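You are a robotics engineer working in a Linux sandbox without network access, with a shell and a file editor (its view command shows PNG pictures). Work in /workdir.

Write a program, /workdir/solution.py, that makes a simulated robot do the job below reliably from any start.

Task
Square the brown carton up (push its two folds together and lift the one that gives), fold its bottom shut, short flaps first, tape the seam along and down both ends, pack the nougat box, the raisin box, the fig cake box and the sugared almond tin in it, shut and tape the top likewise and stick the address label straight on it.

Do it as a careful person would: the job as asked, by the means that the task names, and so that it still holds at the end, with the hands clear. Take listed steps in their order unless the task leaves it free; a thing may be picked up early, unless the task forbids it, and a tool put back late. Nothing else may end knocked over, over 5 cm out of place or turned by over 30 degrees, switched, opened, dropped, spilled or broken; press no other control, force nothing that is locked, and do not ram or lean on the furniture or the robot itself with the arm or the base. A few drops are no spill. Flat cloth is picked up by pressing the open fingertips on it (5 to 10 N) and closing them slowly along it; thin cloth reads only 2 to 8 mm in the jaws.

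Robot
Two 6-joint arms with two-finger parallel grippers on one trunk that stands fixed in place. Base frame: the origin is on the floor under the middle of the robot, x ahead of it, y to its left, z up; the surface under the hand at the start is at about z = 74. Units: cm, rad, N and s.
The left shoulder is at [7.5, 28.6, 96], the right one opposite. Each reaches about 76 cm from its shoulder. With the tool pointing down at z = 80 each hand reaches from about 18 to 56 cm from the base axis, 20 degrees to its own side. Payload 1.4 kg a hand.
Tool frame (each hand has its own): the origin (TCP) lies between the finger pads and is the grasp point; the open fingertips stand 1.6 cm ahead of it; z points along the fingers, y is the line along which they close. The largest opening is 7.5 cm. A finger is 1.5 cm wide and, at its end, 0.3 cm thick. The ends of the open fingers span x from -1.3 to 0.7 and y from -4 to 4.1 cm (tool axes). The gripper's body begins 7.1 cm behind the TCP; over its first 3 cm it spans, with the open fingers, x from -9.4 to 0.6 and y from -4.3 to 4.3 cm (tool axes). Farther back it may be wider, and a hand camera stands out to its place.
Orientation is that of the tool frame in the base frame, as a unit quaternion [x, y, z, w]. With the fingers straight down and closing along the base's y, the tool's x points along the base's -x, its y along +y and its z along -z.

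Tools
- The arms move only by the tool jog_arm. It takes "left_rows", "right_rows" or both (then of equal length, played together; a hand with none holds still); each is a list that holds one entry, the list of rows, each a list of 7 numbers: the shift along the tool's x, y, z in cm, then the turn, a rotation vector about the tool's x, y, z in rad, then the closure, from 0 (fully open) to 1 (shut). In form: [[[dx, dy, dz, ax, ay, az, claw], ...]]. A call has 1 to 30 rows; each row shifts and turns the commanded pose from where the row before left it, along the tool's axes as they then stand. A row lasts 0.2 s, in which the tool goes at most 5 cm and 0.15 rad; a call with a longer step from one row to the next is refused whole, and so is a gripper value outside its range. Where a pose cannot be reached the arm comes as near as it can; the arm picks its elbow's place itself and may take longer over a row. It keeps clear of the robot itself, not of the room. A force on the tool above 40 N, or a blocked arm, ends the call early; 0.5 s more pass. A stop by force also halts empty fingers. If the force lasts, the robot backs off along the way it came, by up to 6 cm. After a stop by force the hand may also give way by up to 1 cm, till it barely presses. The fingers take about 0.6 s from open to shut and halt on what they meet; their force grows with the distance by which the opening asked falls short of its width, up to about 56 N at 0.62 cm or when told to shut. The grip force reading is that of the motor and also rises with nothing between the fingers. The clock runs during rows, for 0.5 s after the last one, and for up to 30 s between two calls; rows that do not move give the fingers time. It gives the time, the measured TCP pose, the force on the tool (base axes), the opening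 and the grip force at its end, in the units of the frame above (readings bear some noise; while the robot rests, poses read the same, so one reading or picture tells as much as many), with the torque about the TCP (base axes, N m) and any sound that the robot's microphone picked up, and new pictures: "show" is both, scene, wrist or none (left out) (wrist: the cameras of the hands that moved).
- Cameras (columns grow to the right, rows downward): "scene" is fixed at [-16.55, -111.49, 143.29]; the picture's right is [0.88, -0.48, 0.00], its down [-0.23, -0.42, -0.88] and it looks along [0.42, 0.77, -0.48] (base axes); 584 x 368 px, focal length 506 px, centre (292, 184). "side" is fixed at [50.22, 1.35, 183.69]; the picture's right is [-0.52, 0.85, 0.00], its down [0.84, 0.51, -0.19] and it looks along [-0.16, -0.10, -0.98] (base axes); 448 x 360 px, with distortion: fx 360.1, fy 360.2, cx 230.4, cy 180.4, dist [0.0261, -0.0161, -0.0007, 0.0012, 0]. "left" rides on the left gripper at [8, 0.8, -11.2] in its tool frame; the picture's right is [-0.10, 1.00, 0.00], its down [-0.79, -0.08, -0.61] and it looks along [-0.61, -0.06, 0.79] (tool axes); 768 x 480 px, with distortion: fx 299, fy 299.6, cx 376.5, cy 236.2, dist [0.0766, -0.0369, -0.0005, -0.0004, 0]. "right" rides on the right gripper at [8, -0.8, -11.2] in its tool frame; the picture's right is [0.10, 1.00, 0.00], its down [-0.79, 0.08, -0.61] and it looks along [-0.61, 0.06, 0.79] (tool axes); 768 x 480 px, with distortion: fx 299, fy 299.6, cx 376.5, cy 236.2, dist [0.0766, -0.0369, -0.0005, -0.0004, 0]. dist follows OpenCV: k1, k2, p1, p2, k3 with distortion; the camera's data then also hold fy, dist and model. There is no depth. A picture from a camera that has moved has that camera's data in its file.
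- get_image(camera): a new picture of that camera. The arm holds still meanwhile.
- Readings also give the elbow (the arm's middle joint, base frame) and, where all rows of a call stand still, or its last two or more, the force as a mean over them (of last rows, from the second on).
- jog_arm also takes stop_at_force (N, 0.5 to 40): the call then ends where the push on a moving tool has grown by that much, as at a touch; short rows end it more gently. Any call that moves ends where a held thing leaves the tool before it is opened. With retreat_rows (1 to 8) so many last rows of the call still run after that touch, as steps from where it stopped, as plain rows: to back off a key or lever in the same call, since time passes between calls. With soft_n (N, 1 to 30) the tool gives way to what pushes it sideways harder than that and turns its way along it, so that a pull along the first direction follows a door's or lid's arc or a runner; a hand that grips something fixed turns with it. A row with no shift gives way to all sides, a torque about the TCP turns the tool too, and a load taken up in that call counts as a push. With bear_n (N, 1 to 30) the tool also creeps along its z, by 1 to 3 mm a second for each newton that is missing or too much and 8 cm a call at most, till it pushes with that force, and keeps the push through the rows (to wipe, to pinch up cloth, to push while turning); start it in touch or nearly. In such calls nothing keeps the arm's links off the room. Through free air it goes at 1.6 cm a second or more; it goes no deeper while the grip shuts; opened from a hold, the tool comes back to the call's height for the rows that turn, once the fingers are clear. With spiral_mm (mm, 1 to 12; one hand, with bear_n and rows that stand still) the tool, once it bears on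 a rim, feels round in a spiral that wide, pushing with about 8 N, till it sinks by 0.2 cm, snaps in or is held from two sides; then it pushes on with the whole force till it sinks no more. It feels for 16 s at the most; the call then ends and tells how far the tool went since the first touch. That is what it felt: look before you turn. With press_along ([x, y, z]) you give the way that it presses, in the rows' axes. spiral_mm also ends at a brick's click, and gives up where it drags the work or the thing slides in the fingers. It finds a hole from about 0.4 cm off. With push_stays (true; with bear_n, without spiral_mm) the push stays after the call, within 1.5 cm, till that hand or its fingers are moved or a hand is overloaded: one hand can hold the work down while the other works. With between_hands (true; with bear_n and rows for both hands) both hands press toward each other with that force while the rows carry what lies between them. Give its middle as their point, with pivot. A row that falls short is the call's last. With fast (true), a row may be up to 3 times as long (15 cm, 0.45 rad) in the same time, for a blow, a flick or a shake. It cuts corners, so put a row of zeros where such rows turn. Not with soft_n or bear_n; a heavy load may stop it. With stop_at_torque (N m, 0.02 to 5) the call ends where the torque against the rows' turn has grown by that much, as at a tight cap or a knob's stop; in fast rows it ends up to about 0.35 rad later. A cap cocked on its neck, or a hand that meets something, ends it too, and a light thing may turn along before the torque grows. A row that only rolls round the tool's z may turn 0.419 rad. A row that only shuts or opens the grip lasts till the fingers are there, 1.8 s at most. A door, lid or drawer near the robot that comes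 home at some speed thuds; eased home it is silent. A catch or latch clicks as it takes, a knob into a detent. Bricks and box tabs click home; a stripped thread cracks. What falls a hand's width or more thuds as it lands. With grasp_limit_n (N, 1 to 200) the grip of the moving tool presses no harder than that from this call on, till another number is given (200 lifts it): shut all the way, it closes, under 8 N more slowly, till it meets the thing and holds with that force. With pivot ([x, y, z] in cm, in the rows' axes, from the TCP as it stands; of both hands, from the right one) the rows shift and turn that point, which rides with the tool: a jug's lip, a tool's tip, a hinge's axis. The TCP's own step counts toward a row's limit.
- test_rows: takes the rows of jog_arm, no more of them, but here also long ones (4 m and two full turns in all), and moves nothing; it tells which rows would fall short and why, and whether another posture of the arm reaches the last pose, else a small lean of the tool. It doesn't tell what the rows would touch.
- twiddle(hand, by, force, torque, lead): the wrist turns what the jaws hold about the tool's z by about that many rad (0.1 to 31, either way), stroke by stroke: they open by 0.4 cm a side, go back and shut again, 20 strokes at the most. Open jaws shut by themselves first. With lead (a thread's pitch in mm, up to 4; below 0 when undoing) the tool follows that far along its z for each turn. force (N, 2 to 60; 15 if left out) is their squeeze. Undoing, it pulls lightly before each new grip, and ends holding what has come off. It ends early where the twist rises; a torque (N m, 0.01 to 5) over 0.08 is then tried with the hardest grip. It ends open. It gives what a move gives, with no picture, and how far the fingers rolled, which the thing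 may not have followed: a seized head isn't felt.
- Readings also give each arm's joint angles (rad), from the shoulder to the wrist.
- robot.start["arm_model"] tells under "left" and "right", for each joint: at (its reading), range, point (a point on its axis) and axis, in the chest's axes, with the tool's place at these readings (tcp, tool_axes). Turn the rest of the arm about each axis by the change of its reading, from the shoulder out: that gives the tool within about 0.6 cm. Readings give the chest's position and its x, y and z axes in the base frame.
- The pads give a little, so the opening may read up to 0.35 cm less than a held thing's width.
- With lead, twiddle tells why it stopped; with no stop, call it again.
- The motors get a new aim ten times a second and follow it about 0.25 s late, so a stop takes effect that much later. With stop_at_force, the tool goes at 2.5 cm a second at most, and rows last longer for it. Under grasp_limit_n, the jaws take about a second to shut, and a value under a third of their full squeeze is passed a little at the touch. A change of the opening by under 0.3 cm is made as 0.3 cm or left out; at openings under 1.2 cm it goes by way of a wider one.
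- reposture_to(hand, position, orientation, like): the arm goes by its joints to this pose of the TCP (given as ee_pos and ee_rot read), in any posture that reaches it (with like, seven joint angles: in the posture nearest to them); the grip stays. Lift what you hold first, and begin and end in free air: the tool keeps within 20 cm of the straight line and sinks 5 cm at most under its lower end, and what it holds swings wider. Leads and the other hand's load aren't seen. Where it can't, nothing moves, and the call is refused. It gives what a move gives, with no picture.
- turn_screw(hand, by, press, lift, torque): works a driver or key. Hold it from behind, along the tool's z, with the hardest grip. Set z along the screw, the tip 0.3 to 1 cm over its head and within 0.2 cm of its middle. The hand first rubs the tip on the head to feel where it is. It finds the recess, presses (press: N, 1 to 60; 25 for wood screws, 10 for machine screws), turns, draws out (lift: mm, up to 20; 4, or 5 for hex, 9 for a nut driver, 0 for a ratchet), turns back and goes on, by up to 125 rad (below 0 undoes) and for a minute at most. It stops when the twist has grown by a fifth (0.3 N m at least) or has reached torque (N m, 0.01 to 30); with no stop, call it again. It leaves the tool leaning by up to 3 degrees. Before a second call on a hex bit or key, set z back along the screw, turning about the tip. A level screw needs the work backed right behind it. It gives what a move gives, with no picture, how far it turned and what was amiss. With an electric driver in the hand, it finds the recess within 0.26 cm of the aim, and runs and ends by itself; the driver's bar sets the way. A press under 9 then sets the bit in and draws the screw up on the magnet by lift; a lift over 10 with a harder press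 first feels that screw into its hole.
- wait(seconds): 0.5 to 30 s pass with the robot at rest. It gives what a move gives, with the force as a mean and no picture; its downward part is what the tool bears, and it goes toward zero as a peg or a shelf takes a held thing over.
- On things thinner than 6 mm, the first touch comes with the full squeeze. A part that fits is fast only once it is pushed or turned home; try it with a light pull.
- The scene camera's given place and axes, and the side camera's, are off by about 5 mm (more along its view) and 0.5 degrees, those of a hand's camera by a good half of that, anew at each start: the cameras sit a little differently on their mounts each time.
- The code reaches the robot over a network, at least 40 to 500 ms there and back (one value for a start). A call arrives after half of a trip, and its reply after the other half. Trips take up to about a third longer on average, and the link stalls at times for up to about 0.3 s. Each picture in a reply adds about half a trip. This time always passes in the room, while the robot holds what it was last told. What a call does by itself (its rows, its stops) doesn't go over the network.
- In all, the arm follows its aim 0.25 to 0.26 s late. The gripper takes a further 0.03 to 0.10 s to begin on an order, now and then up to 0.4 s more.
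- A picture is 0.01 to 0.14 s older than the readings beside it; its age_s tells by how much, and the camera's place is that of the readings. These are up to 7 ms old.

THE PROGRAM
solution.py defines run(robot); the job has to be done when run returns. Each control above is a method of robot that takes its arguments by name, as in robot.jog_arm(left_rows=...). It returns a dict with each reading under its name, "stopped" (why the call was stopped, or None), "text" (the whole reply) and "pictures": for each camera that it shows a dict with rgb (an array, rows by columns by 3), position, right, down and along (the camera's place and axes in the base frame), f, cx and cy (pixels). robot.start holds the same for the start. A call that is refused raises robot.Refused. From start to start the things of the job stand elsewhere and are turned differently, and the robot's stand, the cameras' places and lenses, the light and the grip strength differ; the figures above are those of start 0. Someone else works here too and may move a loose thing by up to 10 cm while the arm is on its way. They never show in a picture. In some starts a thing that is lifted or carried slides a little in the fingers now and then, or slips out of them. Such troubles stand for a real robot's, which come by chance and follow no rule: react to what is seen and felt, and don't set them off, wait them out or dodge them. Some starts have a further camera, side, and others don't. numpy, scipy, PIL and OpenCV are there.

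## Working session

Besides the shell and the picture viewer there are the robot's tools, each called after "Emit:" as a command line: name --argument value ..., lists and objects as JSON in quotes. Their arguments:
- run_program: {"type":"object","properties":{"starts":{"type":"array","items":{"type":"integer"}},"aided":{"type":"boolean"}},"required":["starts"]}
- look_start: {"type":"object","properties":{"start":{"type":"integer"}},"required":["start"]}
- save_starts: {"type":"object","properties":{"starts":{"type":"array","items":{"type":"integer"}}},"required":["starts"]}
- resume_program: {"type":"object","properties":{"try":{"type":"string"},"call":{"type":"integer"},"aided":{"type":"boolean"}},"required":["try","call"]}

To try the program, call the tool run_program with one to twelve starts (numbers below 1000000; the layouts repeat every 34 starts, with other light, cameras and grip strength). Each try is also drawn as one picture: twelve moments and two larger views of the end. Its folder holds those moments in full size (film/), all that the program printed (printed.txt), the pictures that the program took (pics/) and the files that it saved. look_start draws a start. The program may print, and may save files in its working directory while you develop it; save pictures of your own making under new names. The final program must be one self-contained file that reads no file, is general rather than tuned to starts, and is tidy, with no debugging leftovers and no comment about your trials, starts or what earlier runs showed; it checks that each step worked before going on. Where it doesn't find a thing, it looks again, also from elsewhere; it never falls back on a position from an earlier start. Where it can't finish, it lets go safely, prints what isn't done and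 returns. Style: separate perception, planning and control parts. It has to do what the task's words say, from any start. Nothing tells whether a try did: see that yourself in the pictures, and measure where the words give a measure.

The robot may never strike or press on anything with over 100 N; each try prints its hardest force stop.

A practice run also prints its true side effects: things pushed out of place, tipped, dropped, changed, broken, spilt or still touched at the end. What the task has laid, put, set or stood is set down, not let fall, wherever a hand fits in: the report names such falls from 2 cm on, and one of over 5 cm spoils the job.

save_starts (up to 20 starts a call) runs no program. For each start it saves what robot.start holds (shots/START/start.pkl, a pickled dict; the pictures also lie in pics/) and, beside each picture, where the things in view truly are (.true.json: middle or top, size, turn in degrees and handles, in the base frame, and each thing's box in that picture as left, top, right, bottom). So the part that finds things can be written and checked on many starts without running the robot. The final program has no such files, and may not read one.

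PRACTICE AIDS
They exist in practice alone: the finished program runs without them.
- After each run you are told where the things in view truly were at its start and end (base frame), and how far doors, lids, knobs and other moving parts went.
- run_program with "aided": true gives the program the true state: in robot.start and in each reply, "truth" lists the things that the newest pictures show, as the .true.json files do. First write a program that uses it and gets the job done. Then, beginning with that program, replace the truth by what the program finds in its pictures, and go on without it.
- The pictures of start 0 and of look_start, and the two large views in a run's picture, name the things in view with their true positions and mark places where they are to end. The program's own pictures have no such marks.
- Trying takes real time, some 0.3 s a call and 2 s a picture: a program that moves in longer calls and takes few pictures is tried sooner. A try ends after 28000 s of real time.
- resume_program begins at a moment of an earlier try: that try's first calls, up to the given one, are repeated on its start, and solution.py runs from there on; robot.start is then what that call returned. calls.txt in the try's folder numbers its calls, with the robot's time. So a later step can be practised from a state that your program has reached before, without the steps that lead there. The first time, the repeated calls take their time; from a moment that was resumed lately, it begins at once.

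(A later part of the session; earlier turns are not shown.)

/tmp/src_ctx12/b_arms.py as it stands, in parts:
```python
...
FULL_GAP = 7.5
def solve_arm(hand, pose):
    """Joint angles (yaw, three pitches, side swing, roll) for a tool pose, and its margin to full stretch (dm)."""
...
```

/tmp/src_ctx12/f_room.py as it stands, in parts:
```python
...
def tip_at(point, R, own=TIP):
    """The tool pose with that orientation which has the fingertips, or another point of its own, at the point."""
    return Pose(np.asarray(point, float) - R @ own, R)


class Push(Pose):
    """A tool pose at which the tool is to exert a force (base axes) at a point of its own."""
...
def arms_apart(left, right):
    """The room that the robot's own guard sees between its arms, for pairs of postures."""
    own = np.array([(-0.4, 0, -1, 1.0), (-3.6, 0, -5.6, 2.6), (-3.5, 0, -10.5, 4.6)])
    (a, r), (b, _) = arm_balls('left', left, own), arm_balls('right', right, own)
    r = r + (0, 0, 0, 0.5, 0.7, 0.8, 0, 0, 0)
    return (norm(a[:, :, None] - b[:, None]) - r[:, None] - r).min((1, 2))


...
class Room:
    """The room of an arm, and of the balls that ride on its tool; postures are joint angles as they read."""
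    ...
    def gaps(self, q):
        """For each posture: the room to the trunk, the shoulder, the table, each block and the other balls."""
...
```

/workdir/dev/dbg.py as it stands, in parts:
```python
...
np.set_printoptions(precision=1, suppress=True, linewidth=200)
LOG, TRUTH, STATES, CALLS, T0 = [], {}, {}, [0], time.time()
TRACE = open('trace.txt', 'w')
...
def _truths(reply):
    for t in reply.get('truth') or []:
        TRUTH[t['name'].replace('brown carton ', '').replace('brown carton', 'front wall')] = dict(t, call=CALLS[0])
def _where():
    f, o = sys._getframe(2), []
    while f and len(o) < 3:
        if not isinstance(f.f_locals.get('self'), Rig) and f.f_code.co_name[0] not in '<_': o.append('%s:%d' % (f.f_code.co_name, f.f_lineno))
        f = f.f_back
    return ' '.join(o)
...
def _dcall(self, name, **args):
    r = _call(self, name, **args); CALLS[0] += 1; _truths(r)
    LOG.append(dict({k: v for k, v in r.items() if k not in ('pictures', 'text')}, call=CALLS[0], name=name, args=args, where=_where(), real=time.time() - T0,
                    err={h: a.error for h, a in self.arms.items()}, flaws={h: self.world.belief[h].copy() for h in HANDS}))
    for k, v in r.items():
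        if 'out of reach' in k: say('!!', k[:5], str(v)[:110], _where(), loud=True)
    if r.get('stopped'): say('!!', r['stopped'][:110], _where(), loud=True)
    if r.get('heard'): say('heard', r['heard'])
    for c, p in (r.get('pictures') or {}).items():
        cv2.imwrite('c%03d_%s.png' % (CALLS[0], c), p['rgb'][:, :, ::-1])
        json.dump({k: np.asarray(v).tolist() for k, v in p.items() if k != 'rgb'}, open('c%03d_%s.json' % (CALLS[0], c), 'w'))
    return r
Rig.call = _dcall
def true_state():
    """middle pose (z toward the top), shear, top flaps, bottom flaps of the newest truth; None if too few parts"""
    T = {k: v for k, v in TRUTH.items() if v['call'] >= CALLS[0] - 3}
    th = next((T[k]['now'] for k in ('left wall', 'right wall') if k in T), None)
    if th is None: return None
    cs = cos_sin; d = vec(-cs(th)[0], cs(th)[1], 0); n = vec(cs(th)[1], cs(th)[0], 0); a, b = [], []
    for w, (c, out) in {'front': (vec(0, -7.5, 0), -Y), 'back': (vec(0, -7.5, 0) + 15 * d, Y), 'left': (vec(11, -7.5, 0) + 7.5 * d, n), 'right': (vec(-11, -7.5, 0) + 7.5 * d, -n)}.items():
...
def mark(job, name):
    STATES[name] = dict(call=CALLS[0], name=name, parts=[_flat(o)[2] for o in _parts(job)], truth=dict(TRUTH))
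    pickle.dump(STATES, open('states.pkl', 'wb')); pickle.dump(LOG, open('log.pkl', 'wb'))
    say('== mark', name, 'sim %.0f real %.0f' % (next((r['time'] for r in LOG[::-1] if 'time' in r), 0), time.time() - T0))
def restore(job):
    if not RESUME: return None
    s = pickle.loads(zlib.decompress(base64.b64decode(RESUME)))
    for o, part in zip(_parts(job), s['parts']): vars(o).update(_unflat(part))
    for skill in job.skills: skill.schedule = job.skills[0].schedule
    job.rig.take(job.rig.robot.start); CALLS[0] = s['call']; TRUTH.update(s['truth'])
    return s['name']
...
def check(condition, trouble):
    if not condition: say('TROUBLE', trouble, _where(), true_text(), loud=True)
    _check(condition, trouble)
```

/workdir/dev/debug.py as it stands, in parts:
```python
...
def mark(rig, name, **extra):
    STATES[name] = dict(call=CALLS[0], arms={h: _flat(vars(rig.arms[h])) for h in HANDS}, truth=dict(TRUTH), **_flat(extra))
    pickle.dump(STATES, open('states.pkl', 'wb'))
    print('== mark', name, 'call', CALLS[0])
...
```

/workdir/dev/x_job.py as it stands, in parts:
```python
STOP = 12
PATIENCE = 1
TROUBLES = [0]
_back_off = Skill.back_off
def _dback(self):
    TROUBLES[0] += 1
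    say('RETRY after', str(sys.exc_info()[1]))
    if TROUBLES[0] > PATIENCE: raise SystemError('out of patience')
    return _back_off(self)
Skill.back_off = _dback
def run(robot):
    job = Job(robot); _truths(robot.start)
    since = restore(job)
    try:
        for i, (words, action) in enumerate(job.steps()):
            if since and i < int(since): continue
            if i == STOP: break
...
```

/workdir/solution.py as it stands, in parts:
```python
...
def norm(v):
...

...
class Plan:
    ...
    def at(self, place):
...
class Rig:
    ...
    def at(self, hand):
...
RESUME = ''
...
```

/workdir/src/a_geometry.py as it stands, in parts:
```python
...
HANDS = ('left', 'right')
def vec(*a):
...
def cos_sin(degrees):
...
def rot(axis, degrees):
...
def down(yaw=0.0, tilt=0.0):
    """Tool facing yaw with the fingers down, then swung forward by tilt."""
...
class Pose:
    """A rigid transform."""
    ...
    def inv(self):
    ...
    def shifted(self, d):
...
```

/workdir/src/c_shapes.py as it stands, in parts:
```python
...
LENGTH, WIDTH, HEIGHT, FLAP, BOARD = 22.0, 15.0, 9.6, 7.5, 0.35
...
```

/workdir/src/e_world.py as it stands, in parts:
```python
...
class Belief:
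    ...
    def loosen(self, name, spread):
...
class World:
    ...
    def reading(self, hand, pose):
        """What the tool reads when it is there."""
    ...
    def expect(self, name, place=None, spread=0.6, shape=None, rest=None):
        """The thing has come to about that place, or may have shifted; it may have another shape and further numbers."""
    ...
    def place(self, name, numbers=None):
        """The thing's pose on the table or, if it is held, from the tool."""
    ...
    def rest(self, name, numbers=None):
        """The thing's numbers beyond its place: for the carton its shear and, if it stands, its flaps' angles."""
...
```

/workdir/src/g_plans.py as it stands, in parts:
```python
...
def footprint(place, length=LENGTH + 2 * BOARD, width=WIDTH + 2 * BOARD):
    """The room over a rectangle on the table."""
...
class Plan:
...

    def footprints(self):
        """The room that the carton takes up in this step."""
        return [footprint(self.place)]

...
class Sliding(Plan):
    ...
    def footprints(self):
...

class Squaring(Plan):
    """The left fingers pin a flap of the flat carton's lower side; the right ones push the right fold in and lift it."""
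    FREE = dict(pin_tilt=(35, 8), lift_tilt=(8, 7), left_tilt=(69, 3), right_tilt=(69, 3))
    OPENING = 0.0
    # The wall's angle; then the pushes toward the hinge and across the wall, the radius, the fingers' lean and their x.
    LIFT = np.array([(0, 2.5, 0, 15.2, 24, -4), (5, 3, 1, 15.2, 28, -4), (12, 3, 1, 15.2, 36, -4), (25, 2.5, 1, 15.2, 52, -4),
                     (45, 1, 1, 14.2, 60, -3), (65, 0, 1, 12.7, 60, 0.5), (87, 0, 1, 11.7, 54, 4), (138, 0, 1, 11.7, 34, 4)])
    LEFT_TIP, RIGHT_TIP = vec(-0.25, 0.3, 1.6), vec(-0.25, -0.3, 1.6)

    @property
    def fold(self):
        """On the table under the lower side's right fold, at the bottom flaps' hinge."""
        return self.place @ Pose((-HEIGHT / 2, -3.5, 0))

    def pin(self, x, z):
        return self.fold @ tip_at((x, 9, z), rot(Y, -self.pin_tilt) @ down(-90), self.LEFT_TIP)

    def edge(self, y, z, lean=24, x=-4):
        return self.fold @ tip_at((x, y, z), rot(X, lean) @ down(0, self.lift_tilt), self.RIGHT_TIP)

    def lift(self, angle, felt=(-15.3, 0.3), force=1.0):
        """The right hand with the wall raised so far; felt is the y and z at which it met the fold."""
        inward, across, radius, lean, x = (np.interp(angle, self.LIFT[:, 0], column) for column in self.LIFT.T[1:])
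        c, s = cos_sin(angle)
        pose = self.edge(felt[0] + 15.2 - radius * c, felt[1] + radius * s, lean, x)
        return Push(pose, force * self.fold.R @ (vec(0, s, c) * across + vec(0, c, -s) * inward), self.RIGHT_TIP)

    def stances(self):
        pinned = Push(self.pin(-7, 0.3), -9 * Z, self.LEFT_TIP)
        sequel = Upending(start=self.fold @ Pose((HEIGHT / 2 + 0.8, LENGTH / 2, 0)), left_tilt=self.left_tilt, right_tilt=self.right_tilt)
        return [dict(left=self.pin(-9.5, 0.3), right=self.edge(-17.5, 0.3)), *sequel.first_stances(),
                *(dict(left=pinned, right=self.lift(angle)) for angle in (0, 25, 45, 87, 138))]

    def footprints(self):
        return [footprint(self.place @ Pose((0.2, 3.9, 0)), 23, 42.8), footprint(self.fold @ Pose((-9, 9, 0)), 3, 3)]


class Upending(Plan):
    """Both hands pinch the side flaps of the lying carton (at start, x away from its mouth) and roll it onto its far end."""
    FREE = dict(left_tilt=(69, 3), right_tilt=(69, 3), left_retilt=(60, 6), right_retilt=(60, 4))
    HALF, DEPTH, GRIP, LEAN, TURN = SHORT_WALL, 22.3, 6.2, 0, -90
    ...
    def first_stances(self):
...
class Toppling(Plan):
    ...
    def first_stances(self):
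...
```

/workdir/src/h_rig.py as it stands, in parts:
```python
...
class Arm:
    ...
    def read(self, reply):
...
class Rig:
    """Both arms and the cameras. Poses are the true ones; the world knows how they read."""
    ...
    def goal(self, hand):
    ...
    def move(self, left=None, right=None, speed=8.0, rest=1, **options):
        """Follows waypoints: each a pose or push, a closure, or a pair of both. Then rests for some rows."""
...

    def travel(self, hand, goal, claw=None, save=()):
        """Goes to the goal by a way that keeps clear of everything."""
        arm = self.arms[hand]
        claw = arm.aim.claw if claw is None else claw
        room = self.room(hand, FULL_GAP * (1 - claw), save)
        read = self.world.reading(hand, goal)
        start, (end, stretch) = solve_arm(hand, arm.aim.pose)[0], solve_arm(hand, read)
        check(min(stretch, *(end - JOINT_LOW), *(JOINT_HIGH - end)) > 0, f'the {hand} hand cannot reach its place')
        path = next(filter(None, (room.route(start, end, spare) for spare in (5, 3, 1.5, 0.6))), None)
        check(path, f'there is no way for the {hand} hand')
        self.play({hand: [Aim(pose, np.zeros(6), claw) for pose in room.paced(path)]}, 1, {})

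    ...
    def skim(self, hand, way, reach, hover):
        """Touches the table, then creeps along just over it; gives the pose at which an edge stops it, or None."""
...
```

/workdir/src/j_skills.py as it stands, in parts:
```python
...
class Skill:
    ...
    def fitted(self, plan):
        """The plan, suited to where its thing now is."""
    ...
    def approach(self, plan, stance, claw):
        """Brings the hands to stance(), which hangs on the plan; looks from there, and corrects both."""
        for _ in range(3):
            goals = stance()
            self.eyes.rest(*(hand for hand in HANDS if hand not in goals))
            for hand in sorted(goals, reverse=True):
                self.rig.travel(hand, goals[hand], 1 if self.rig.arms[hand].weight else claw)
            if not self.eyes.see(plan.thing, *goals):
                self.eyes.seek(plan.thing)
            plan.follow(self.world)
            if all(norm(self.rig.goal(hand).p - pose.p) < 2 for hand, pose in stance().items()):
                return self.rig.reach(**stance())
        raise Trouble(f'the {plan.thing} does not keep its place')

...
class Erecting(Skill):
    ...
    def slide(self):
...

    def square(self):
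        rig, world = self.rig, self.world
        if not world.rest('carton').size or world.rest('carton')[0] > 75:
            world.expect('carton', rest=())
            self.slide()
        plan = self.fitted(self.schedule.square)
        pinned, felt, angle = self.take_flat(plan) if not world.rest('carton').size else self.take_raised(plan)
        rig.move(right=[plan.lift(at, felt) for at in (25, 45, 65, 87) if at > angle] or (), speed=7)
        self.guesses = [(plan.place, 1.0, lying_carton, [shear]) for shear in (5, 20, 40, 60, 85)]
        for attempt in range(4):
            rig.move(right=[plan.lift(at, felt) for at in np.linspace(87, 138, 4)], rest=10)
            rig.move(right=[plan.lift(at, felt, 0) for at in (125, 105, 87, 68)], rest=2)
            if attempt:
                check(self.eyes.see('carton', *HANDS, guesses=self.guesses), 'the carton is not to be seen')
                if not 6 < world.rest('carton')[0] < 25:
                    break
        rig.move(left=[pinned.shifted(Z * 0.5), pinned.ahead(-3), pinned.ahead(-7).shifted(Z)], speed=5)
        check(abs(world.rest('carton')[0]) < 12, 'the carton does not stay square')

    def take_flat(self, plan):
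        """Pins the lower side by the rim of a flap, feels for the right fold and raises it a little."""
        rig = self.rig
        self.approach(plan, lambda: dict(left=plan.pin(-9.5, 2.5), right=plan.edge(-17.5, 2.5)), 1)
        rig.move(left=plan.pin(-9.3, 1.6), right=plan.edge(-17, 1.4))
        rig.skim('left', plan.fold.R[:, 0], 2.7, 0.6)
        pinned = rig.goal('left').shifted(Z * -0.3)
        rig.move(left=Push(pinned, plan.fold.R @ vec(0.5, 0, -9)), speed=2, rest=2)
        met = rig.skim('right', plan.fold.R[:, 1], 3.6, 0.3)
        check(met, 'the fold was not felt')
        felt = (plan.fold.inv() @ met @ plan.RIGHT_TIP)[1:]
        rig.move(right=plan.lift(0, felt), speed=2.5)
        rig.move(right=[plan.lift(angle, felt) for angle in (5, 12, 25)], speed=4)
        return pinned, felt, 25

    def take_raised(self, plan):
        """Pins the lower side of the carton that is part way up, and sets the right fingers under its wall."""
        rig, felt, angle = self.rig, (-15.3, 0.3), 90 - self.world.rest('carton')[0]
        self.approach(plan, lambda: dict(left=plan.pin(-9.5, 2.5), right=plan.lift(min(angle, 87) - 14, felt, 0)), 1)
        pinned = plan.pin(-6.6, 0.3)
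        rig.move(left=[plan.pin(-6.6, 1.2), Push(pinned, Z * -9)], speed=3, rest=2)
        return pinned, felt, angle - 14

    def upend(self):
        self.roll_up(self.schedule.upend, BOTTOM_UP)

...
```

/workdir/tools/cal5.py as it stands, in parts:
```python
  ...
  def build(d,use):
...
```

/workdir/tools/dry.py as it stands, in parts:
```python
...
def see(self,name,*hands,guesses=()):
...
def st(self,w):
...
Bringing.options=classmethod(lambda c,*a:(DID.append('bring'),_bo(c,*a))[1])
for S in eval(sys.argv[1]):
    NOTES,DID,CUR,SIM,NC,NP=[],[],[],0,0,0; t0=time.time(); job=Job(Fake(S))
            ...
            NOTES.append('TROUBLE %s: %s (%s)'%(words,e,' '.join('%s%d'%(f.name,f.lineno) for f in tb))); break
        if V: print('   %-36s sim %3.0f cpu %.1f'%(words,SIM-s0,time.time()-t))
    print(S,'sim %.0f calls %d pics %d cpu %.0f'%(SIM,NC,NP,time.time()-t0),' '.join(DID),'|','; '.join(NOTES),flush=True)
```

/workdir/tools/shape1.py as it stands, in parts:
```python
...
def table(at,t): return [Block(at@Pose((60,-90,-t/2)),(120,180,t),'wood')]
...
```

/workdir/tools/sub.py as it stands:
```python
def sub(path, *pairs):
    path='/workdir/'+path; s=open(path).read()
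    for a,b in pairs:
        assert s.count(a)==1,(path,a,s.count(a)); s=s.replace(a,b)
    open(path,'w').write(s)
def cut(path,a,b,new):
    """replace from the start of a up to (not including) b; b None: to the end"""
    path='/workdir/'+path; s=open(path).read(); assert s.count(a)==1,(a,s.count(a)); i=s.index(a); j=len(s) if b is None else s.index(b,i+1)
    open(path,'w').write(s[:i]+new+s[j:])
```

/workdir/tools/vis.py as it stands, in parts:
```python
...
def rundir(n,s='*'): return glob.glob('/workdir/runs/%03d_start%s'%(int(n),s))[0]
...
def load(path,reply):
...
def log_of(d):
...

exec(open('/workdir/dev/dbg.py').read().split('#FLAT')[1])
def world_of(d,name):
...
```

```bash
cd /workdir; grep -n "def square" -A48 dev/steps.py | cut -c1-220 | head -90
```

```text
115:def square(rig):
116-    F = true_flat()
117-    flat = Block(F @ Pose((4.8, 3.5, 0.6)), (24.6, 37, 1.2))
118-    own = vec(-0.25, 0.3, 1.6)
119-    T = lambda x, z, t=35, y=9: F @ at_point((x, y, z), rot(Y, -t) @ down(-90), own)
120-    ownr = vec(-0.25, -0.3, 1.6)
121-    U = lambda y, z, lean=24, x=-4: F @ at_point((x, y, z), rot(X, lean) @ down(0, 8), ownr)
122-    travel(rig, 'right', U(-17.5, 2.5), [flat, GUN_BLOCK], 1)
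123-    travel(rig, 'left', T(-9.5, 2.5), [flat], 1)
124-    rig.move(left=T(-9.3, 1.6), right=U(-17, 1.4), rest=1)
125-    rig.skim('left', F.R[:, 0], 2.7, hover=0.6)
126-    P = rig.goal('left').shifted(-Z * 0.3)
127-    rig.move(left=Push(P, F.R @ vec(0.5, 0, -9)), speed=2, rest=2); kn(rig, 'pin', ['left'])
128-    F = true_flat()
129-    E = rig.skim('right', F.R[:, 1], 3.6, hover=0.3) or rig.goal('right')
130-    _, y0, z = F.inv() @ (E @ ownr); print(y0, z)
131-    def Q(a, fa, fn, dr=0, lean=24, x=-4):
132-        c, sn = cs(a); r = 15.2 + dr
133-        return Push(U(y0 + 15.2 - r * c, z + r * sn, lean, x), F.R @ (vec(0, sn, c) * fn + vec(0, c, -sn) * fa), ownr)
134-    rig.move(right=Q(0, 2.5, 0), speed=2.5, rest=1)
135-    rig.move(right=[Q(*w) for w in [(5, 3, 1, 0, 28), (12, 3, 1, 0, 36), (25, 2.5, 1, 0, 52)]], speed=4, rest=1, show='scene'); kn(rig, 'lift', ['right'])
136-    assert DRY or TRUTH['left wall']['now'] > 15
137-    rig.move(right=[Q(*w) for w in [(45, 1, 1, -1, 60, -3), (65, 0, 1, -2.5, 60, 0.5), (87, 0, 1, -3.5, 54, 4)]], speed=7, rest=1); kn(rig, 'lift', ['right']); mark(rig, 'upright')
138-    for top in (138, 138):
139-        way = [Q(a, 0, 1, -3.5, 54 - 0.4 * (a - 87), 4) for a in np.linspace(87, top, 4)]
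140-        rig.move(right=way, speed=8, rest=10); kn(rig, 'over', ['right'])
141-        rig.move(right=[Q(a, 0, 0, -3.5, 54 - 0.4 * (a - 87), 4) for a in (125, 105, 87, 68)], speed=8, rest=2); kn(rig, 'back', [])
142-        if not DRY and TRUTH['left wall']['now'] > 85: break
143-    rig.move(left=[P.shifted(Z * 0.5), P.ahead(-3), P.ahead(-7).shifted(Z)], speed=5, rest=1, show='scene'); kn(rig, 'unpinned', [])
144-
145-def both(rig, way, **kw):
146-    return rig.move(left=[w['left'] for w in way], right=[w['right'] for w in way], **kw)
147-def upend(rig, H, target, ready=False, half=11.17, depth=22.3, zg=6.2, lean=0, t0=69):
148-    """H: level frame at the lying carton's middle, x away from its mouth."""
149-    def hands(S, turn, tilt, back=0, lift=0):
150-        z = depth * cs(turn)[1] + zg * cs(turn)[0] + lift
151-        return {h: (S @ tip_at((0, s * half, z), rot(Y, -tilt) @ rot(X, -s * lean) @ down(0))).ahead(-back) for h, s in zip(HANDS, (1, -1))}
152-    S = H @ Pose((-10.0, 0, 0)); S.p[2] = TABLE
153-    if not ready:
154-        for h in HANDS[::-1]:
155-            travel(rig, h, hands(S, 0, t0, 3.6)[h], [Block(H @ Pose((depth / 2 - 11.15, 0, 0)), (depth + 2.3, 2 * half + 0.6, 38 - 2 * half)), GUN_BLOCK], 0.55)
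156-        rig.settle(*HANDS)
157-        both(rig, [hands(S, 0, t0)], speed=5, rest=1); rig.settle(*HANDS); mark(rig, 'around', stage=1.5)
158-    rig.move(left=1, right=1, rest=6, grasp_limit_n=10); kn(rig, 'pinch %.2f %.2f' % (rig.gap['left'], rig.gap['right']), [])
159-    assert DRY or min(rig.gap.values()) > 0.1
160-    E = Pose((target[0], target[1], TABLE), rot(Z, target[2])) @ Pose((zg - 18.67 + half, 0, 0))
161-    M = S.toward(E, 0.5)
162-    both(rig, [hands(S.toward(M, a / 50), a, t0 - a, 0, 0.8) for a in range(10, 50, 10)] + [hands(M, 50, t0 - 50, 0, 0.3)], speed=8, rest=1, show='scene'); kn(rig, 'half', [])
163-    for h in HANDS:
```

```bash
cd /workdir && python3 tools/calls.py 98 67 83 | cut -c1-150; python3 tools/calls.py 98 131 180 | awk 'NR%2==0' | cut -c1-120
```

```text
67 approach:2024 take_flat:2089 l tip[34.2 -6.1 2.3] e[0.1 0.1 0.2] F[1 1 0] g0.1 r tip[40.7 -32.2  2.4] e[0.2 -0.1 0.2] F[0 0 0] g0.0 
68 approach:2024 take_flat:2089 l tip[34.1 -6.2 2.3] e[0 0 0.] F[0 2 0] g0.1 r tip[40.7 -32.2  2.4] e[0.1 -0  0.2] F[0 1 0] g0.0 
69 approach:2024 take_flat:2089 r tip[40.7 -32.1  2.5] e[0.1 -0.1 0.2] F[-1 0 1] g0.0 
70 take_flat:2090 square:2073 l tip[34.2 -6.4 1.6] e[-0.2 0.2 0.7] F[0 0 0] g0.1 r tip[40.9 -31.8  1.8] e[-0.1 -0.4 0.8] F[0 0 1] g0.0 
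71 take_flat:2091 square:2073 l tip[34.3 -6.4 1.5] e[-0.1 0.2 -0.1] F[0 0 0] g0.1 
72 take_flat:2091 square:2073 l tip[34.2 -6.1 1.3] e[0 -0.1 0.2] F[-1 -1 1] g0.1 
73 take_flat:2091 square:2073 l tip[34.3 -6.2 1.1] e[-0 -0  0.3] F[1 -1 0] g0.1 
74 take_flat:2091 square:2073 l tip[34.2 -6.1 0.7] e[0.1 -0.1 0.4] F[-1 1 1] g0.1 
75 take_flat:2091 square:2073 l tip[34.2 -6  0.5] e[0 -0.1 0.4] F[0 1 0] g0.1 
76 take_flat:2091 square:2073 l tip[34.1 -5.8 0 ] e[0.1 -0.4 0.7] F[-1 0 0] g0.1 
77 take_flat:2091 square:2073 l tip[34.1 -5.8 -0 ] e[0.1 -0.4 0.5] F[-2 3 2] g0.1 
78 take_flat:2091 square:2073 l tip[34.1 -5.9 -0 ] e[0.2 -0.3 0.2] F[-3 4 4] g0.1 
79 take_flat:2091 square:2073 l tip[34.1 -5.8 -0 ] e[0.1 -0.4 -0 ] F[-4 4 6] g0.1 
80 take_flat:2091 square:2073 l tip[34.4 -6.6 0.5] e[-0.2 0.4 -0.8] F[-2 1 1] g0.1 
81 take_flat:2091 square:2073 l tip[34.8 -6.5 0.4] e[-0.5 0.3 0.3] F[-1 1 1] g0.1 
82 take_flat:2091 square:2073 l tip[35.1 -6.5 0.5] e[-0.5 0.3 0.1] F[-1 2 0] g0.1 
83 take_flat:2091 square:2073 l tip[35.4 -6.4 0.5] e[-0.6 0.2 0 ] F[-2 1 1] g0.1 
132 approach:2024 take_flat:2089 l tip[35.4 -4.4 2.3] e[-0 -0 -0.] F[0 1 0] g0.0 r tip[40.1 -30.8  2.4] e[0.1 0 0.2] F[0
134 take_flat:2090 square:2073 l tip[35.7 -4.6 1.8] e[-0.3 0.2 0.5] F[-1 1 0] g0.0 r tip[40.4 -30.3  1.8] e[-0.2 -0.6 0.
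136 take_flat:2091 square:2073 l tip[35.5 -4.2 1.1] e[0.1 -0.2 0.4] F[0 0 0] g0.0 
138 take_flat:2091 square:2073 l tip[35.5 -4.1 0.5] e[0.1 -0.3 0.7] F[0 1 1] g0.0 
140 take_flat:2091 square:2073 l tip[35.5 -4.3 0 ] e[0.1 -0.1 0.7] F[-1 3 3] g0.0 
142 take_flat:2091 square:2073 l tip[35.6 -4.3 0 ] e[0 -0.1 0.2] F[-3 4 4] g0.0 
144 take_flat:2091 square:2073 l tip[36.1 -4.8 0.5] e[-0.5 0.4 0.2] F[-1 1 0] g0.0 
146 take_flat:2091 square:2073 l tip[36.8 -4.8 0.7] e[-0.6 0.3 -0.1] F[0 0 -1] g0.0 
148 take_flat:2091 square:2073 l tip[37.3 -4.8 0.6] e[-0.5 0.3 -0 ] F[-1 2 1] g0.0 
150 take_flat:2091 square:2073 l tip[37.9 -4.7 0.6] e[-0.5 0.2 0 ] F[-1 1 1] g0.0 
152 take_flat:2091 square:2073 l tip[38.4 -4.6 0.5] e[-0.4 0.1 0.1] F[-1 1 2] g0.0 
154 take_flat:2094 square:2073 r tip[40.3 -30.3  1.6] e[-0 -0.1 -0.1] F[-1 0 0] g0.0 
156 take_flat:2094 square:2073 r tip[40.1 -30.2  1 ] e[0.1 -0.1 0.3] F[0 0 0] g0.0 
158 take_flat:2094 square:2073 r tip[39.9 -30.2  0.4] e[0.4 -0.1 0.4] F[-1 1 1] g0.0 
160 take_flat:2094 square:2073 r tip[40.2 -30.3  0.1] e[0.1 -0.1 0.2] F[-2 0 2] g0.0 
162 take_flat:2094 square:2073 r tip[40.9 -30.4  0.6] e[-0.7 0.1 -0.8] F[-2 1 0] g0.0 
164 take_flat:2094 square:2073 r tip[40.9 -30.1  0.4] e[-0.6 0.1 -0 ] F[0 -1 0] g0.0 
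166 take_flat:2094 square:2073 r tip[40.8 -29.5  0.3] e[-0.5 0.1 0.1] F[0 -1 0] g0.0 
168 take_flat:2094 square:2073 r tip[40.7 -28.9  0.4] e[-0.4 0 -0 ] F[1 -1 0] g0.0 
170 take_flat:2094 square:2073 r tip[40.7 -28.4  0.4] e[-0.4 0.1 0 ] F[1 -1 0] g0.0 
172 take_flat:2094 square:2073 r tip[40.7 -28.3  0.3] e[-0.4 0.7 0.1] F[1 -3 0] g0.0 
174 take_flat:2098 square:2073 r tip[40.4 -26.4  7.4] e[0.2 -1.7 -6.8] F[-1 1 1] g0.0 
176 square:2077 insist:1974 r tip[49.1 -4.6 7.9] e[-0.4 -9.9 4.2] F[0 -1 2] g0.0 
178 square:2077 insist:1974 r tip[49 -4.6 8 ] e[-3.5 -14  3.9] F[-1 0 0] g0.0 
```

```bash
cd /workdir && python3 tools/calls.py 98 151 154 l | cut -c1-150; python3 tools/calls.py 98 171 177 lr | cut -c1-190; python3 tools/calls.py 98 172 176 l | cut -c1-190; python3 - <<'E'
exec(open('/workdir/tools/vis.py').read())
L=log_of(rundir(98))
for r in L:
    if r['call'] in (66,130,) :
        for t in r['truth']:
            if 'carton' in t['name']: print(t['name'],t['centre'],t.get('size'),t.get('now'))
        break
print([r['call'] for r in L if r.get('truth')][-30:])
E
cat /tmp/dry.txt | tail -n +10 | cut -c1-330
```

```text
151 take_flat:2091 square:2073 l tip[38.1 -4.7 0.5] e[-0.4 0.2 0.1] F[-1 2 0] g0.0 
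152 take_flat:2091 square:2073 l tip[38.4 -4.6 0.5] e[-0.4 0.1 0.1] F[-1 1 2] g0.0 
153 take_flat:2093 square:2073 l tip[38.1 -4.7 -0.1] e[0.2 0.2 0.7] F[0 0 10] g0.0 
154 take_flat:2094 square:2073 l tip[38.1 -4.7 -0.1] e[0.2 0.2 0.4] F[-2 0 11] g0.0 
171 take_flat:2094 square:2073 r tip[40.7 -28.3  0.4] e[-0.4 0.4 0.1] F[0 -2 -1] g0.0 
172 take_flat:2094 square:2073 r tip[40.7 -28.3  0.3] e[-0.4 0.7 0.1] F[1 -3 0] g0.0 
173 take_flat:2097 square:2073 r tip[40.7 -28.4  0.6] e[-0.3 1.2 -0.2] F[0 0 -1] g0.0 
174 take_flat:2098 square:2073 r tip[40.4 -26.4  7.4] e[0.2 -1.7 -6.8] F[-1 1 1] g0.0 
175 square:2074 insist:1974 r tip[48.9 -13.8 12.3] e[-8.3 -13.5 -5.9] F[-3 0 0] g0.0 
176 square:2077 insist:1974 r tip[49.1 -4.6 7.9] e[-0.4 -9.9 4.2] F[0 -1 2] g0.0 
177 square:2078 insist:1974 r tip[45.6 -18.2 11.8] e[3.7 14 -3.3] F[2 -1 -2] g0.0 
172 take_flat:2094 square:2073 l tip[38.1 -4.7 -0.1] e[0.2 0.2 0.4] F[-3 2 11] g0.0 
173 take_flat:2097 square:2073 l tip[38.1 -4.7 -0.1] e[0.2 0.2 0.4] F[-3 2 10] g0.0 
174 take_flat:2098 square:2073 l tip[38.1 -4.7 -0.1] e[0.2 0.2 0.4] F[-2 2 10] g0.0 
175 square:2074 insist:1974 l tip[38.1 -4.7 -0.1] e[0.2 0.2 0.4] F[-3 1 10] g0.0 
176 square:2077 insist:1974 l tip[38.1 -4.7 -0.1] e[0.2 0.2 0.4] F[-3 1 10] g0.0 
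9 sim 1094 calls 440 pics 180 cpu 42 fig(36,31) sug(35,42) slidelr1.0 bring rai(36,30) bring | approach67<roll_up apart:0.1; lay_seam420 apart:1.5
10 sim 154 calls 63 pics 25 cpu 24 nou(30,34) rai(32,19) sug(42,38) slidelr1.0 | TROUBLE stand it bottom up: there is no way for the right hand (upend158 roll_up169 approach67)
11 sim 1102 calls 432 pics 177 cpu 47 fig(40,40) sug(40,13)!2 slidelr1.0 bring bring | approach67<slide apart:-3.0; approach67<roll_up apart:-3.1; lay_seam420 apart:1.5
12 sim 1182 calls 476 pics 189 cpu 44 fig(36,37) nou(40,26) sug(47,38)!2 rai(34,14)!3 slidelr1.0 bring nou(42,26)!2 fig(36,31) bring | take rai lack:3; approach67<roll_up apart:-3.6; lay_seam420 apart:1.5Traceback (most recent call last):
  File "<stdin>", line 6, in <module>
KeyError: 'centre'
```

```bash
cd /workdir
python3 - <<'E'
exec(open('/workdir/tools/sub.py').read())
cut('src/g_plans.py','class Squaring(Plan):','    def footprints(self):\n        return [footprint(self.place @ Pose((0.2, 3.9','''class Squaring(Plan):
    """The left fingers pin a flap of the flat carton's lower side; the right ones push the right fold in and lift it."""
    FREE = dict(rim_tilt=(53, 3), pin_tilt=(39, 3), lift_tilt=(8, 7), left_tilt=(69, 3), right_tilt=(69, 3))
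    OPENING = 0.0
    # The wall's angle; then the pushes toward the hinge and across the wall, the radius, the fingers' lean and their x.
    CRACK = np.array([(0, 2.5, 0, 15.2, 24, -4), (5, 3, 1, 15.2, 28, -4), (12, 3, 1, 15.2, 36, -4), (20, 2.5, 1, 15.2, 46, -4)])
    LIFT = np.array([(3, 0, 0, 14.0, 48, -4), (25, 0.5, 1, 13.8, 56, -4), (45, 0.5, 1, 13.4, 60, -3), (65, 0, 1, 12.7, 60, 0.5),
                     (87, 0, 1, 11.7, 54, 4), (138, 0, 1, 11.7, 34, 4)])
    LOWER_TIP, LEFT_TIP, RIGHT_TIP = vec(-0.25, -FULL_GAP / 2, 1.6), vec(-0.25, 0.3, 1.6), vec(-0.25, -0.3, 1.6)

    @property
    def fold(self):
        """On the table under the lower side's right fold, at the bottom flaps' hinge."""
        return self.place @ Pose((-HEIGHT / 2, -3.5, 0))

    def follow(self, world):
        super().follow(world)
        self.opened = 90 - next(iter(world.rest('carton')), 88)

    def rim(self, x, z):
        """The open jaws' lower finger, which is thin enough for the rim that the lower flap shows beyond the upper one."""
        return self.fold @ tip_at((x, 9, z), rot(Y, -self.rim_tilt) @ down(-90), self.LOWER_TIP)

    def pin(self, x, z):
        return self.fold @ tip_at((x, 9, z), rot(Y, -self.pin_tilt) @ down(-90), self.LEFT_TIP)

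    def edge(self, y, z, lean=24, x=-4):
        return self.fold @ tip_at((x, y, z), rot(X, lean) @ down(0, self.lift_tilt), self.RIGHT_TIP)

    def lift(self, angle, force=1.0, felt=(-15.3, 0.3), table=LIFT):
        """The right hand with the wall raised so far; felt is the y and z at which it would meet the flat fold."""
        inward, across, radius, lean, x = (np.interp(angle, table[:, 0], column) for column in table.T[1:])
        c, s = cos_sin(angle)
        pose = self.edge(felt[0] + 15.2 - radius * c, felt[1] + radius * s, lean, x)
        return Push(pose, force * self.fold.R @ (vec(0, s, c) * across + vec(0, c, -s) * inward), self.RIGHT_TIP)

    def under(self, angle):
        """The right hand beside the wall that stands so far up."""
        return self.lift(max(min(angle, 87) - 9, 4), 0, (-17.5, 0.3))

    def stances(self):
        pinned = Push(self.pin(-6, 0.7), -9 * Z, self.LEFT_TIP)
        sequel = Upending(start=self.fold @ Pose((HEIGHT / 2 + 0.8, LENGTH / 2, 0)), left_tilt=self.left_tilt, right_tilt=self.right_tilt)
        return [dict(left=self.rim(-9, 0.2), right=self.edge(-17.5, 0.3)), dict(left=self.pin(-9, 1.5), right=self.under(13)),
                *sequel.first_stances(), *(dict(left=pinned, right=self.lift(angle)) for angle in (25, 45, 87, 138))]

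''')
cut('src/j_skills.py','    def square(self):','    def upend(self):','''    def square(self):
        plan = self.fitted(self.schedule.square)
        if plan.opened < 7:
            self.world.expect('carton', rest=())
            self.slide()
            plan = self.fitted(plan)
            self.crack(plan)
        if abs(plan.opened - 90) > 8:
            self.raise_wall(plan)
        check(abs(self.world.rest('carton')[0]) < 12, 'the carton does not stay square')

    def crack(self, plan):
        """Pins the lower side by the rim of a flap, feels for the right fold and raises it a little."""
        rig, ahead = self.rig, lambda distance: plan.fold.R[:, 0] * distance
        self.approach(plan, lambda: dict(left=plan.rim(-9, 2.5), right=plan.edge(-17.2, 2.5)), dict(left=0, right=1))
        rig.move(left=plan.rim(-8.7, 1.3), right=plan.edge(-16.7, 1.3))
        rig.skim('left', ahead(1), 2.2, 0.75)
        pinned = rig.goal('left').shifted(ahead(0.6) - Z * 0.55)
        rig.move(left=[pinned, Push(pinned, ahead(1) - Z * 9, plan.LOWER_TIP)], speed=2, rest=2)
        met = rig.skim('right', plan.fold.R[:, 1], 3.6, 0.3)
        check(met, 'the fold was not felt')
        lift = partial(plan.lift, felt=(plan.fold.inv() @ met @ plan.RIGHT_TIP)[1:], table=plan.CRACK)
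        rig.move(right=lift(0), speed=2.5)
        rig.move(right=[lift(angle) for angle in (5, 12, 20)], speed=4, rest=8)
        rig.move(right=[lift(12, 0), plan.under(13)], speed=4)
        rig.move(left=[pinned.shifted(Z * 0.6), pinned.shifted(ahead(-3) + Z * 1.0), pinned.shifted(ahead(-7) + Z * 1.5)], speed=5)
        self.world.expect('carton', spread=0.8, rest=[79])
        self.world.belief.loosen('carton', (0, 0, 0, 5))

    def raise_wall(self, plan):
        """Pins the lower side, and bends the walls well past square till they stay square."""
        rig, world = self.rig, self.world
        self.approach(plan, lambda: dict(left=plan.pin(-9, 1.6), right=plan.under(plan.opened)), 1)
        check(plan.opened > 6, 'the flat carton has not opened')
        pinned, first = plan.pin(-5.9, 0.6), max(min(plan.opened, 87) - 9, 4)
        rig.move(left=[plan.pin(-6.3, 1.4), pinned, Push(pinned, Z * -9, plan.LEFT_TIP)], speed=3, rest=2)
        rig.move(right=[plan.lift(angle) for angle in (first, 25, 45, 65, 87) if angle >= first], speed=7)
        self.guesses = [(plan.place, 1.0, lying_carton, [shear]) for shear in (5, 20, 40, 60, 80)]
        for attempt in range(4):
            rig.move(right=[plan.lift(angle) for angle in np.linspace(87, 138, 4)], rest=10)
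            rig.move(right=[plan.lift(angle, 0) for angle in (125, 105, 87, 68)], rest=2)
            if attempt:
                check(self.eyes.see('carton', *HANDS, guesses=self.guesses), 'the carton is not to be seen')
                if not 6 < world.rest('carton')[0] < 25:
                    break
        rig.move(left=[pinned.shifted(Z * 0.6), pinned.ahead(-3).shifted(Z * 0.6), pinned.ahead(-7).shifted(Z)], speed=5)

''')
sub('src/j_skills.py',('''            for hand in sorted(goals, reverse=True):
                self.rig.travel(hand, goals[hand], 1 if self.rig.arms[hand].weight else claw)
''','''            order = sorted(goals, key=lambda hand: -self.rig.apart(hand, goals[hand]))
            if len(order) == 2 and self.rig.apart(order[0], goals[order[0]]) < 2:
                self.eyes.rest(order[1])
            for hand in order:
                self.rig.travel(hand, goals[hand], 1 if self.rig.arms[hand].weight else claw[hand] if isinstance(claw, dict) else claw)
'''))
sub('src/h_rig.py',('''    def travel(self, hand''','''    def apart(self, hand, goal):
        """The room between the arms if this one went to the goal."""
        reads = {side: self.world.reading(hand, goal) if side == hand else self.arms[side].at for side in HANDS}
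        return arms_apart(*(solve_arm(side, read)[0] for side, read in reads.items()))[0]

    def travel(self, hand'''))
sub('dev/dbg.py',("Rig.call = _dcall\n","""Rig.call = _dcall
_jog = Rig.jog
def _djog(self, *a):
    try: _jog(self, *a)
    finally: LOG[-1]['err'] = {h: a.error for h, a in self.arms.items()}
Rig.jog = _djog
"""),("if not isinstance(f.f_locals.get('self'), Rig) and","if not isinstance(f.f_locals.get('self'), Rig) and"))
E
tail -n +14 /tmp/dry.txt | cut -c1-400; pgrep -f dry.py
```

```text
13 sim 1120 calls 452 pics 183 cpu 42 fig(36,19) sug(42,40) nou(50,30) slidelr1.0 bring fig(36,18) bring | take310 l thing:0.2; approach67<roll_up apart:-3.2; lay_seam420 apart:1.5
14 sim 1122 calls 453 pics 183 cpu 40 fig(41,32) nou(52,31) rai(42,22) sug(41,38)!4 slidelr1.0 bring fig(50,34) | lower316 l thing:-1.8; lower319 l thing:-2.7; approach67<roll_up apart:0.0; lay_seam420 apart:1.4; take310 l thing:-1.1
15 sim 1094 calls 437 pics 180 cpu 39 fig(48,37) nou(48,20) sug(35,40) slidelr1.0 bring bring | approach67<roll_up apart:0.2; lay_seam420 apart:1.5
14320
```

```bash
cd /workdir && cat > tools/build.py <<'E'
#!/usr/bin/env python3
# build.py final | dev/x.py [run:mark | run_start:mark ...] [NAME=value ...]  -> solution.py
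import sys,pickle,base64,zlib,glob
src=''.join(open(f).read() for f in sorted(glob.glob('/workdir/src/[a-z]_*.py')))
if sys.argv[1]!='final':
    res,extra=[],''
    for a in sys.argv[2:]:
        if '=' in a: extra+=a+'\n'; continue
        r,m=a.split(':'); r=(r.split('_')+['*'])[:2]
        d=glob.glob('/workdir/runs/%03d_start%s'%(int(r[0]),r[1]))[0]
        s=pickle.load(open(d+'/states.pkl','rb'))[m]
        L=[x for x in pickle.load(open(d+'/log.pkl','rb')) if x['call']<=s['call'] and 'left_ee_pos' in x]
        if 'key' not in s: s['key']=(L[-1]['time'],L[-1]['left_ee_pos'],L[-1]['right_ee_pos'])
        res.append(s); print('resume',d.split('/')[-1],s['call'])
    src+=open('/workdir/dev/dbg.py').read()+'\nRESUME = %r\n'%base64.b64encode(zlib.compress(pickle.dumps(res))).decode()+open(sys.argv[1]).read()+extra
compile(src,'solution.py','exec'); open('/workdir/solution.py','w').write(src); print(len(src.splitlines()),'lines')
E
python3 - <<'E'
exec(open('/workdir/tools/sub.py').read())
sub('dev/dbg.py',("""    if not RESUME: return None
    s = pickle.loads(zlib.decompress(base64.b64decode(RESUME)))
""","""    st = job.rig.robot.start
    if st['time'] < 0.5: return None
    s = min(pickle.loads(zlib.decompress(base64.b64decode(RESUME))), key=lambda s: abs(s['key'][0] - st['time']) + norm(np.array(s['key'][1]) - st['left_ee_pos']) + norm(np.array(s['key'][2]) - st['right_ee_pos']))
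"""),("truth=dict(TRUTH))","truth=dict(TRUTH),\n                        key=(NOW[0], job.rig.arms['left'].at.p, job.rig.arms['right'].at.p))"),
("LOG, TRUTH,","NOW = [0]\nLOG, TRUTH,"),("CALLS[0] += 1; _truths(r)","CALLS[0] += 1; _truths(r); NOW[0] = r.get('time', NOW[0])"),("CALLS[0] = s['call'];","CALLS[0] = s['call']; NOW[0] = st['time'];"))
E
pkill -f dry.py; python3 tools/dry.py "[8]" && python3 tools/build.py dev/x_job.py 98:2 STOP=4 PATIENCE=0
```

```text
8 sim 36 calls 15 pics 3 cpu 20 fig(30,46) slidelr1.0 | TROUBLE square the carton up: there is no way for the left hand (square122 slide108 approach70)
resume 098_start42 42
2667 lines
```

```bash
cd /workdir && python3 - <<'E'
exec(open('/workdir/tools/sub.py').read())
sub('tools/dry.py',("for S in eval(sys.argv[1]):","""_route=Room.route
def route(self,a,b,spare):
    t=time.time(); r=_route(self,a,b,spare)
    if r is None and V: print('     no route',self.hand,spare,'%.1fs'%(time.time()-t),'q',a,b,'gaps',*[np.r_[g[:3],g[3:-1].min(),g[-1]] for g in self.gaps(np.array([a,b]))])
    return r
Room.route=route
for S in eval(sys.argv[1]):"""),("        if V: print('   %-36s","        if V and words.startswith('find'): print({k:(v.place.p[:2],round(v.place.yaw),round(v.lack,1)) for k,v in vars(job.taping.schedule).items() if isinstance(v,Plan)})\n        if V: print('   %-36s"))
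E
python3 tools/dry.py "[8]" v; cat tools/plan1.py | head -40
```

```text
{'square': (array([ 48.16, -10.16]), -9, np.float64(0.1)), 'upend': (array([41.5, -3.5]), 64, 0.0), 'topple': (array([48.63, -4.  ]), 0, np.float64(0.0)), 'right': (array([44., -4.]), 10, np.float64(0.0)), 'pack': (array([40. , -2.5]), 55, np.float64(0.0)), 'slide': (array([ 48.16, -10.16]), -9, np.float64(0.0))}
   find the things                      sim   5 cpu 3.4
   clear the work area                  sim  26 cpu 0.6
     no route left 5 3.4s q [0.65 0.35 2.   0.79 0.   0.54] [-1.17  1.03  1.42 -0.16  0.06 -1.52] gaps [11.97 12.63  8.1   5.27 31.42] [ 4.48 38.67  0.56 -0.67  2.22]
     no route left 3 3.4s q [0.65 0.35 2.   0.79 0.   0.54] [-1.17  1.03  1.42 -0.16  0.06 -1.52] gaps [11.97 12.63  8.1   5.27 31.42] [ 4.48 38.67  0.56 -0.67  2.22]
     no route left 1.5 4.0s q [0.65 0.35 2.   0.79 0.   0.54] [-1.17  1.03  1.42 -0.16  0.06 -1.52] gaps [11.97 12.63  8.1   5.27 31.42] [ 4.48 38.67  0.56 -0.67  2.22]
     no route left 0.6 3.3s q [0.65 0.35 2.   0.79 0.   0.54] [-1.17  1.03  1.42 -0.16  0.06 -1.52] gaps [11.97 12.63  8.1   5.27 31.42] [ 4.48 38.67  0.56 -0.67  2.22]
8 sim 36 calls 15 pics 3 cpu 19 fig(30,46) slidelr1.0 | TROUBLE square the carton up: there is no way for the left hand (square122 slide108 approach70)
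exec(open('/workdir/tools/vis.py').read())
def show(p): return '%2.0f %3.0f %3.0f'%(*p.place.p[:2],p.place.yaw)
def why(W,p):
    """stance, hand and kind of the worst lack"""
    out=[]
    for i,st in enumerate(p.stances()):
        q=copy.copy(p); q.stances=lambda: [st]; q.footprints=lambda: []
        w=Plan.wants(q,W); names=[h[0]+k for h in HANDS if h in st for k in ('J','T','P','O','F')]+['apart']
        if w.max()>1.5: out.append('%d%s%.0f'%(i,names[w.argmax()],w.max()))
    q=copy.copy(p); q.stances=lambda: []
    w=Plan.wants(q,W)
    if w.max()>1.5: out.append(('edge' if w.argmax()%2 else 'thing')+':%.0f'%w.max())
    return ','.join(out)
if __name__=='__main__':
  for s in eval(sys.argv[1]):
    W=oracle(s); t0=time.time(); line='%2d'%s
    if 'g' in sys.argv[2]: W.belief.set('gun',(60,-150,0),(1,1,1))
    def go(tag,plans,lee):
        global line
        w=tune(W,plans,vec(*lee)); 
        if tag in sys.argv[2]:
            line+=' |%s %s w%.1f %s'%(tag,show(plans[0]),w,';'.join(why(W,p) for p in plans))
            if 'v' in sys.argv[2]: line+=' '+' '.join('%s=%.0f'%(k,getattr(p,k)) for p in plans for k in p.FREE)
        return plans[0]
    sq=go('S',[Squaring(on_table(49.5,-9,0))],(8,10,12))
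    if 'A' in sys.argv[2]: go('A',[Upending(on_table(41.5,-3.5,64),start=sq.fold@Pose((5.6,11,0))),Tucking(hinge=BOTTOM_UP)],(5,5,8))
    if 'B' in sys.argv[2] or 'T' in sys.argv[2]: b=go('B',[Sealing(on_table(46,-11,0),hinge=BOTTOM_UP,sequel=lambda p:Toppling(start=p))],(5,6,10))
    if 'T' in sys.argv[2]: t=go('T',[Toppling(on_table(47.3,-4,0),start=b.pushed.place@Pose(X))],(5,6,10)); go('R',[Righting(on_table(44,-4,10),start=t.place)],(5,6,10))
    if 'P' in sys.argv[2]: go('P',[Packing(on_table(40,-2.5,55))],(6,8,12))
    if 'a' in sys.argv[2]: go('a',[Tucking(on_table(41.5,-3.5,64),hinge=TOP_UP)],(5,5,8))
    if 'b' in sys.argv[2]: go('b',[Sealing(on_table(47,-12,0),hinge=TOP_UP,sequel=Labelling)],(5,6,10))
    print(line,'%.0fs'%(time.time()-t0),flush=True)
```

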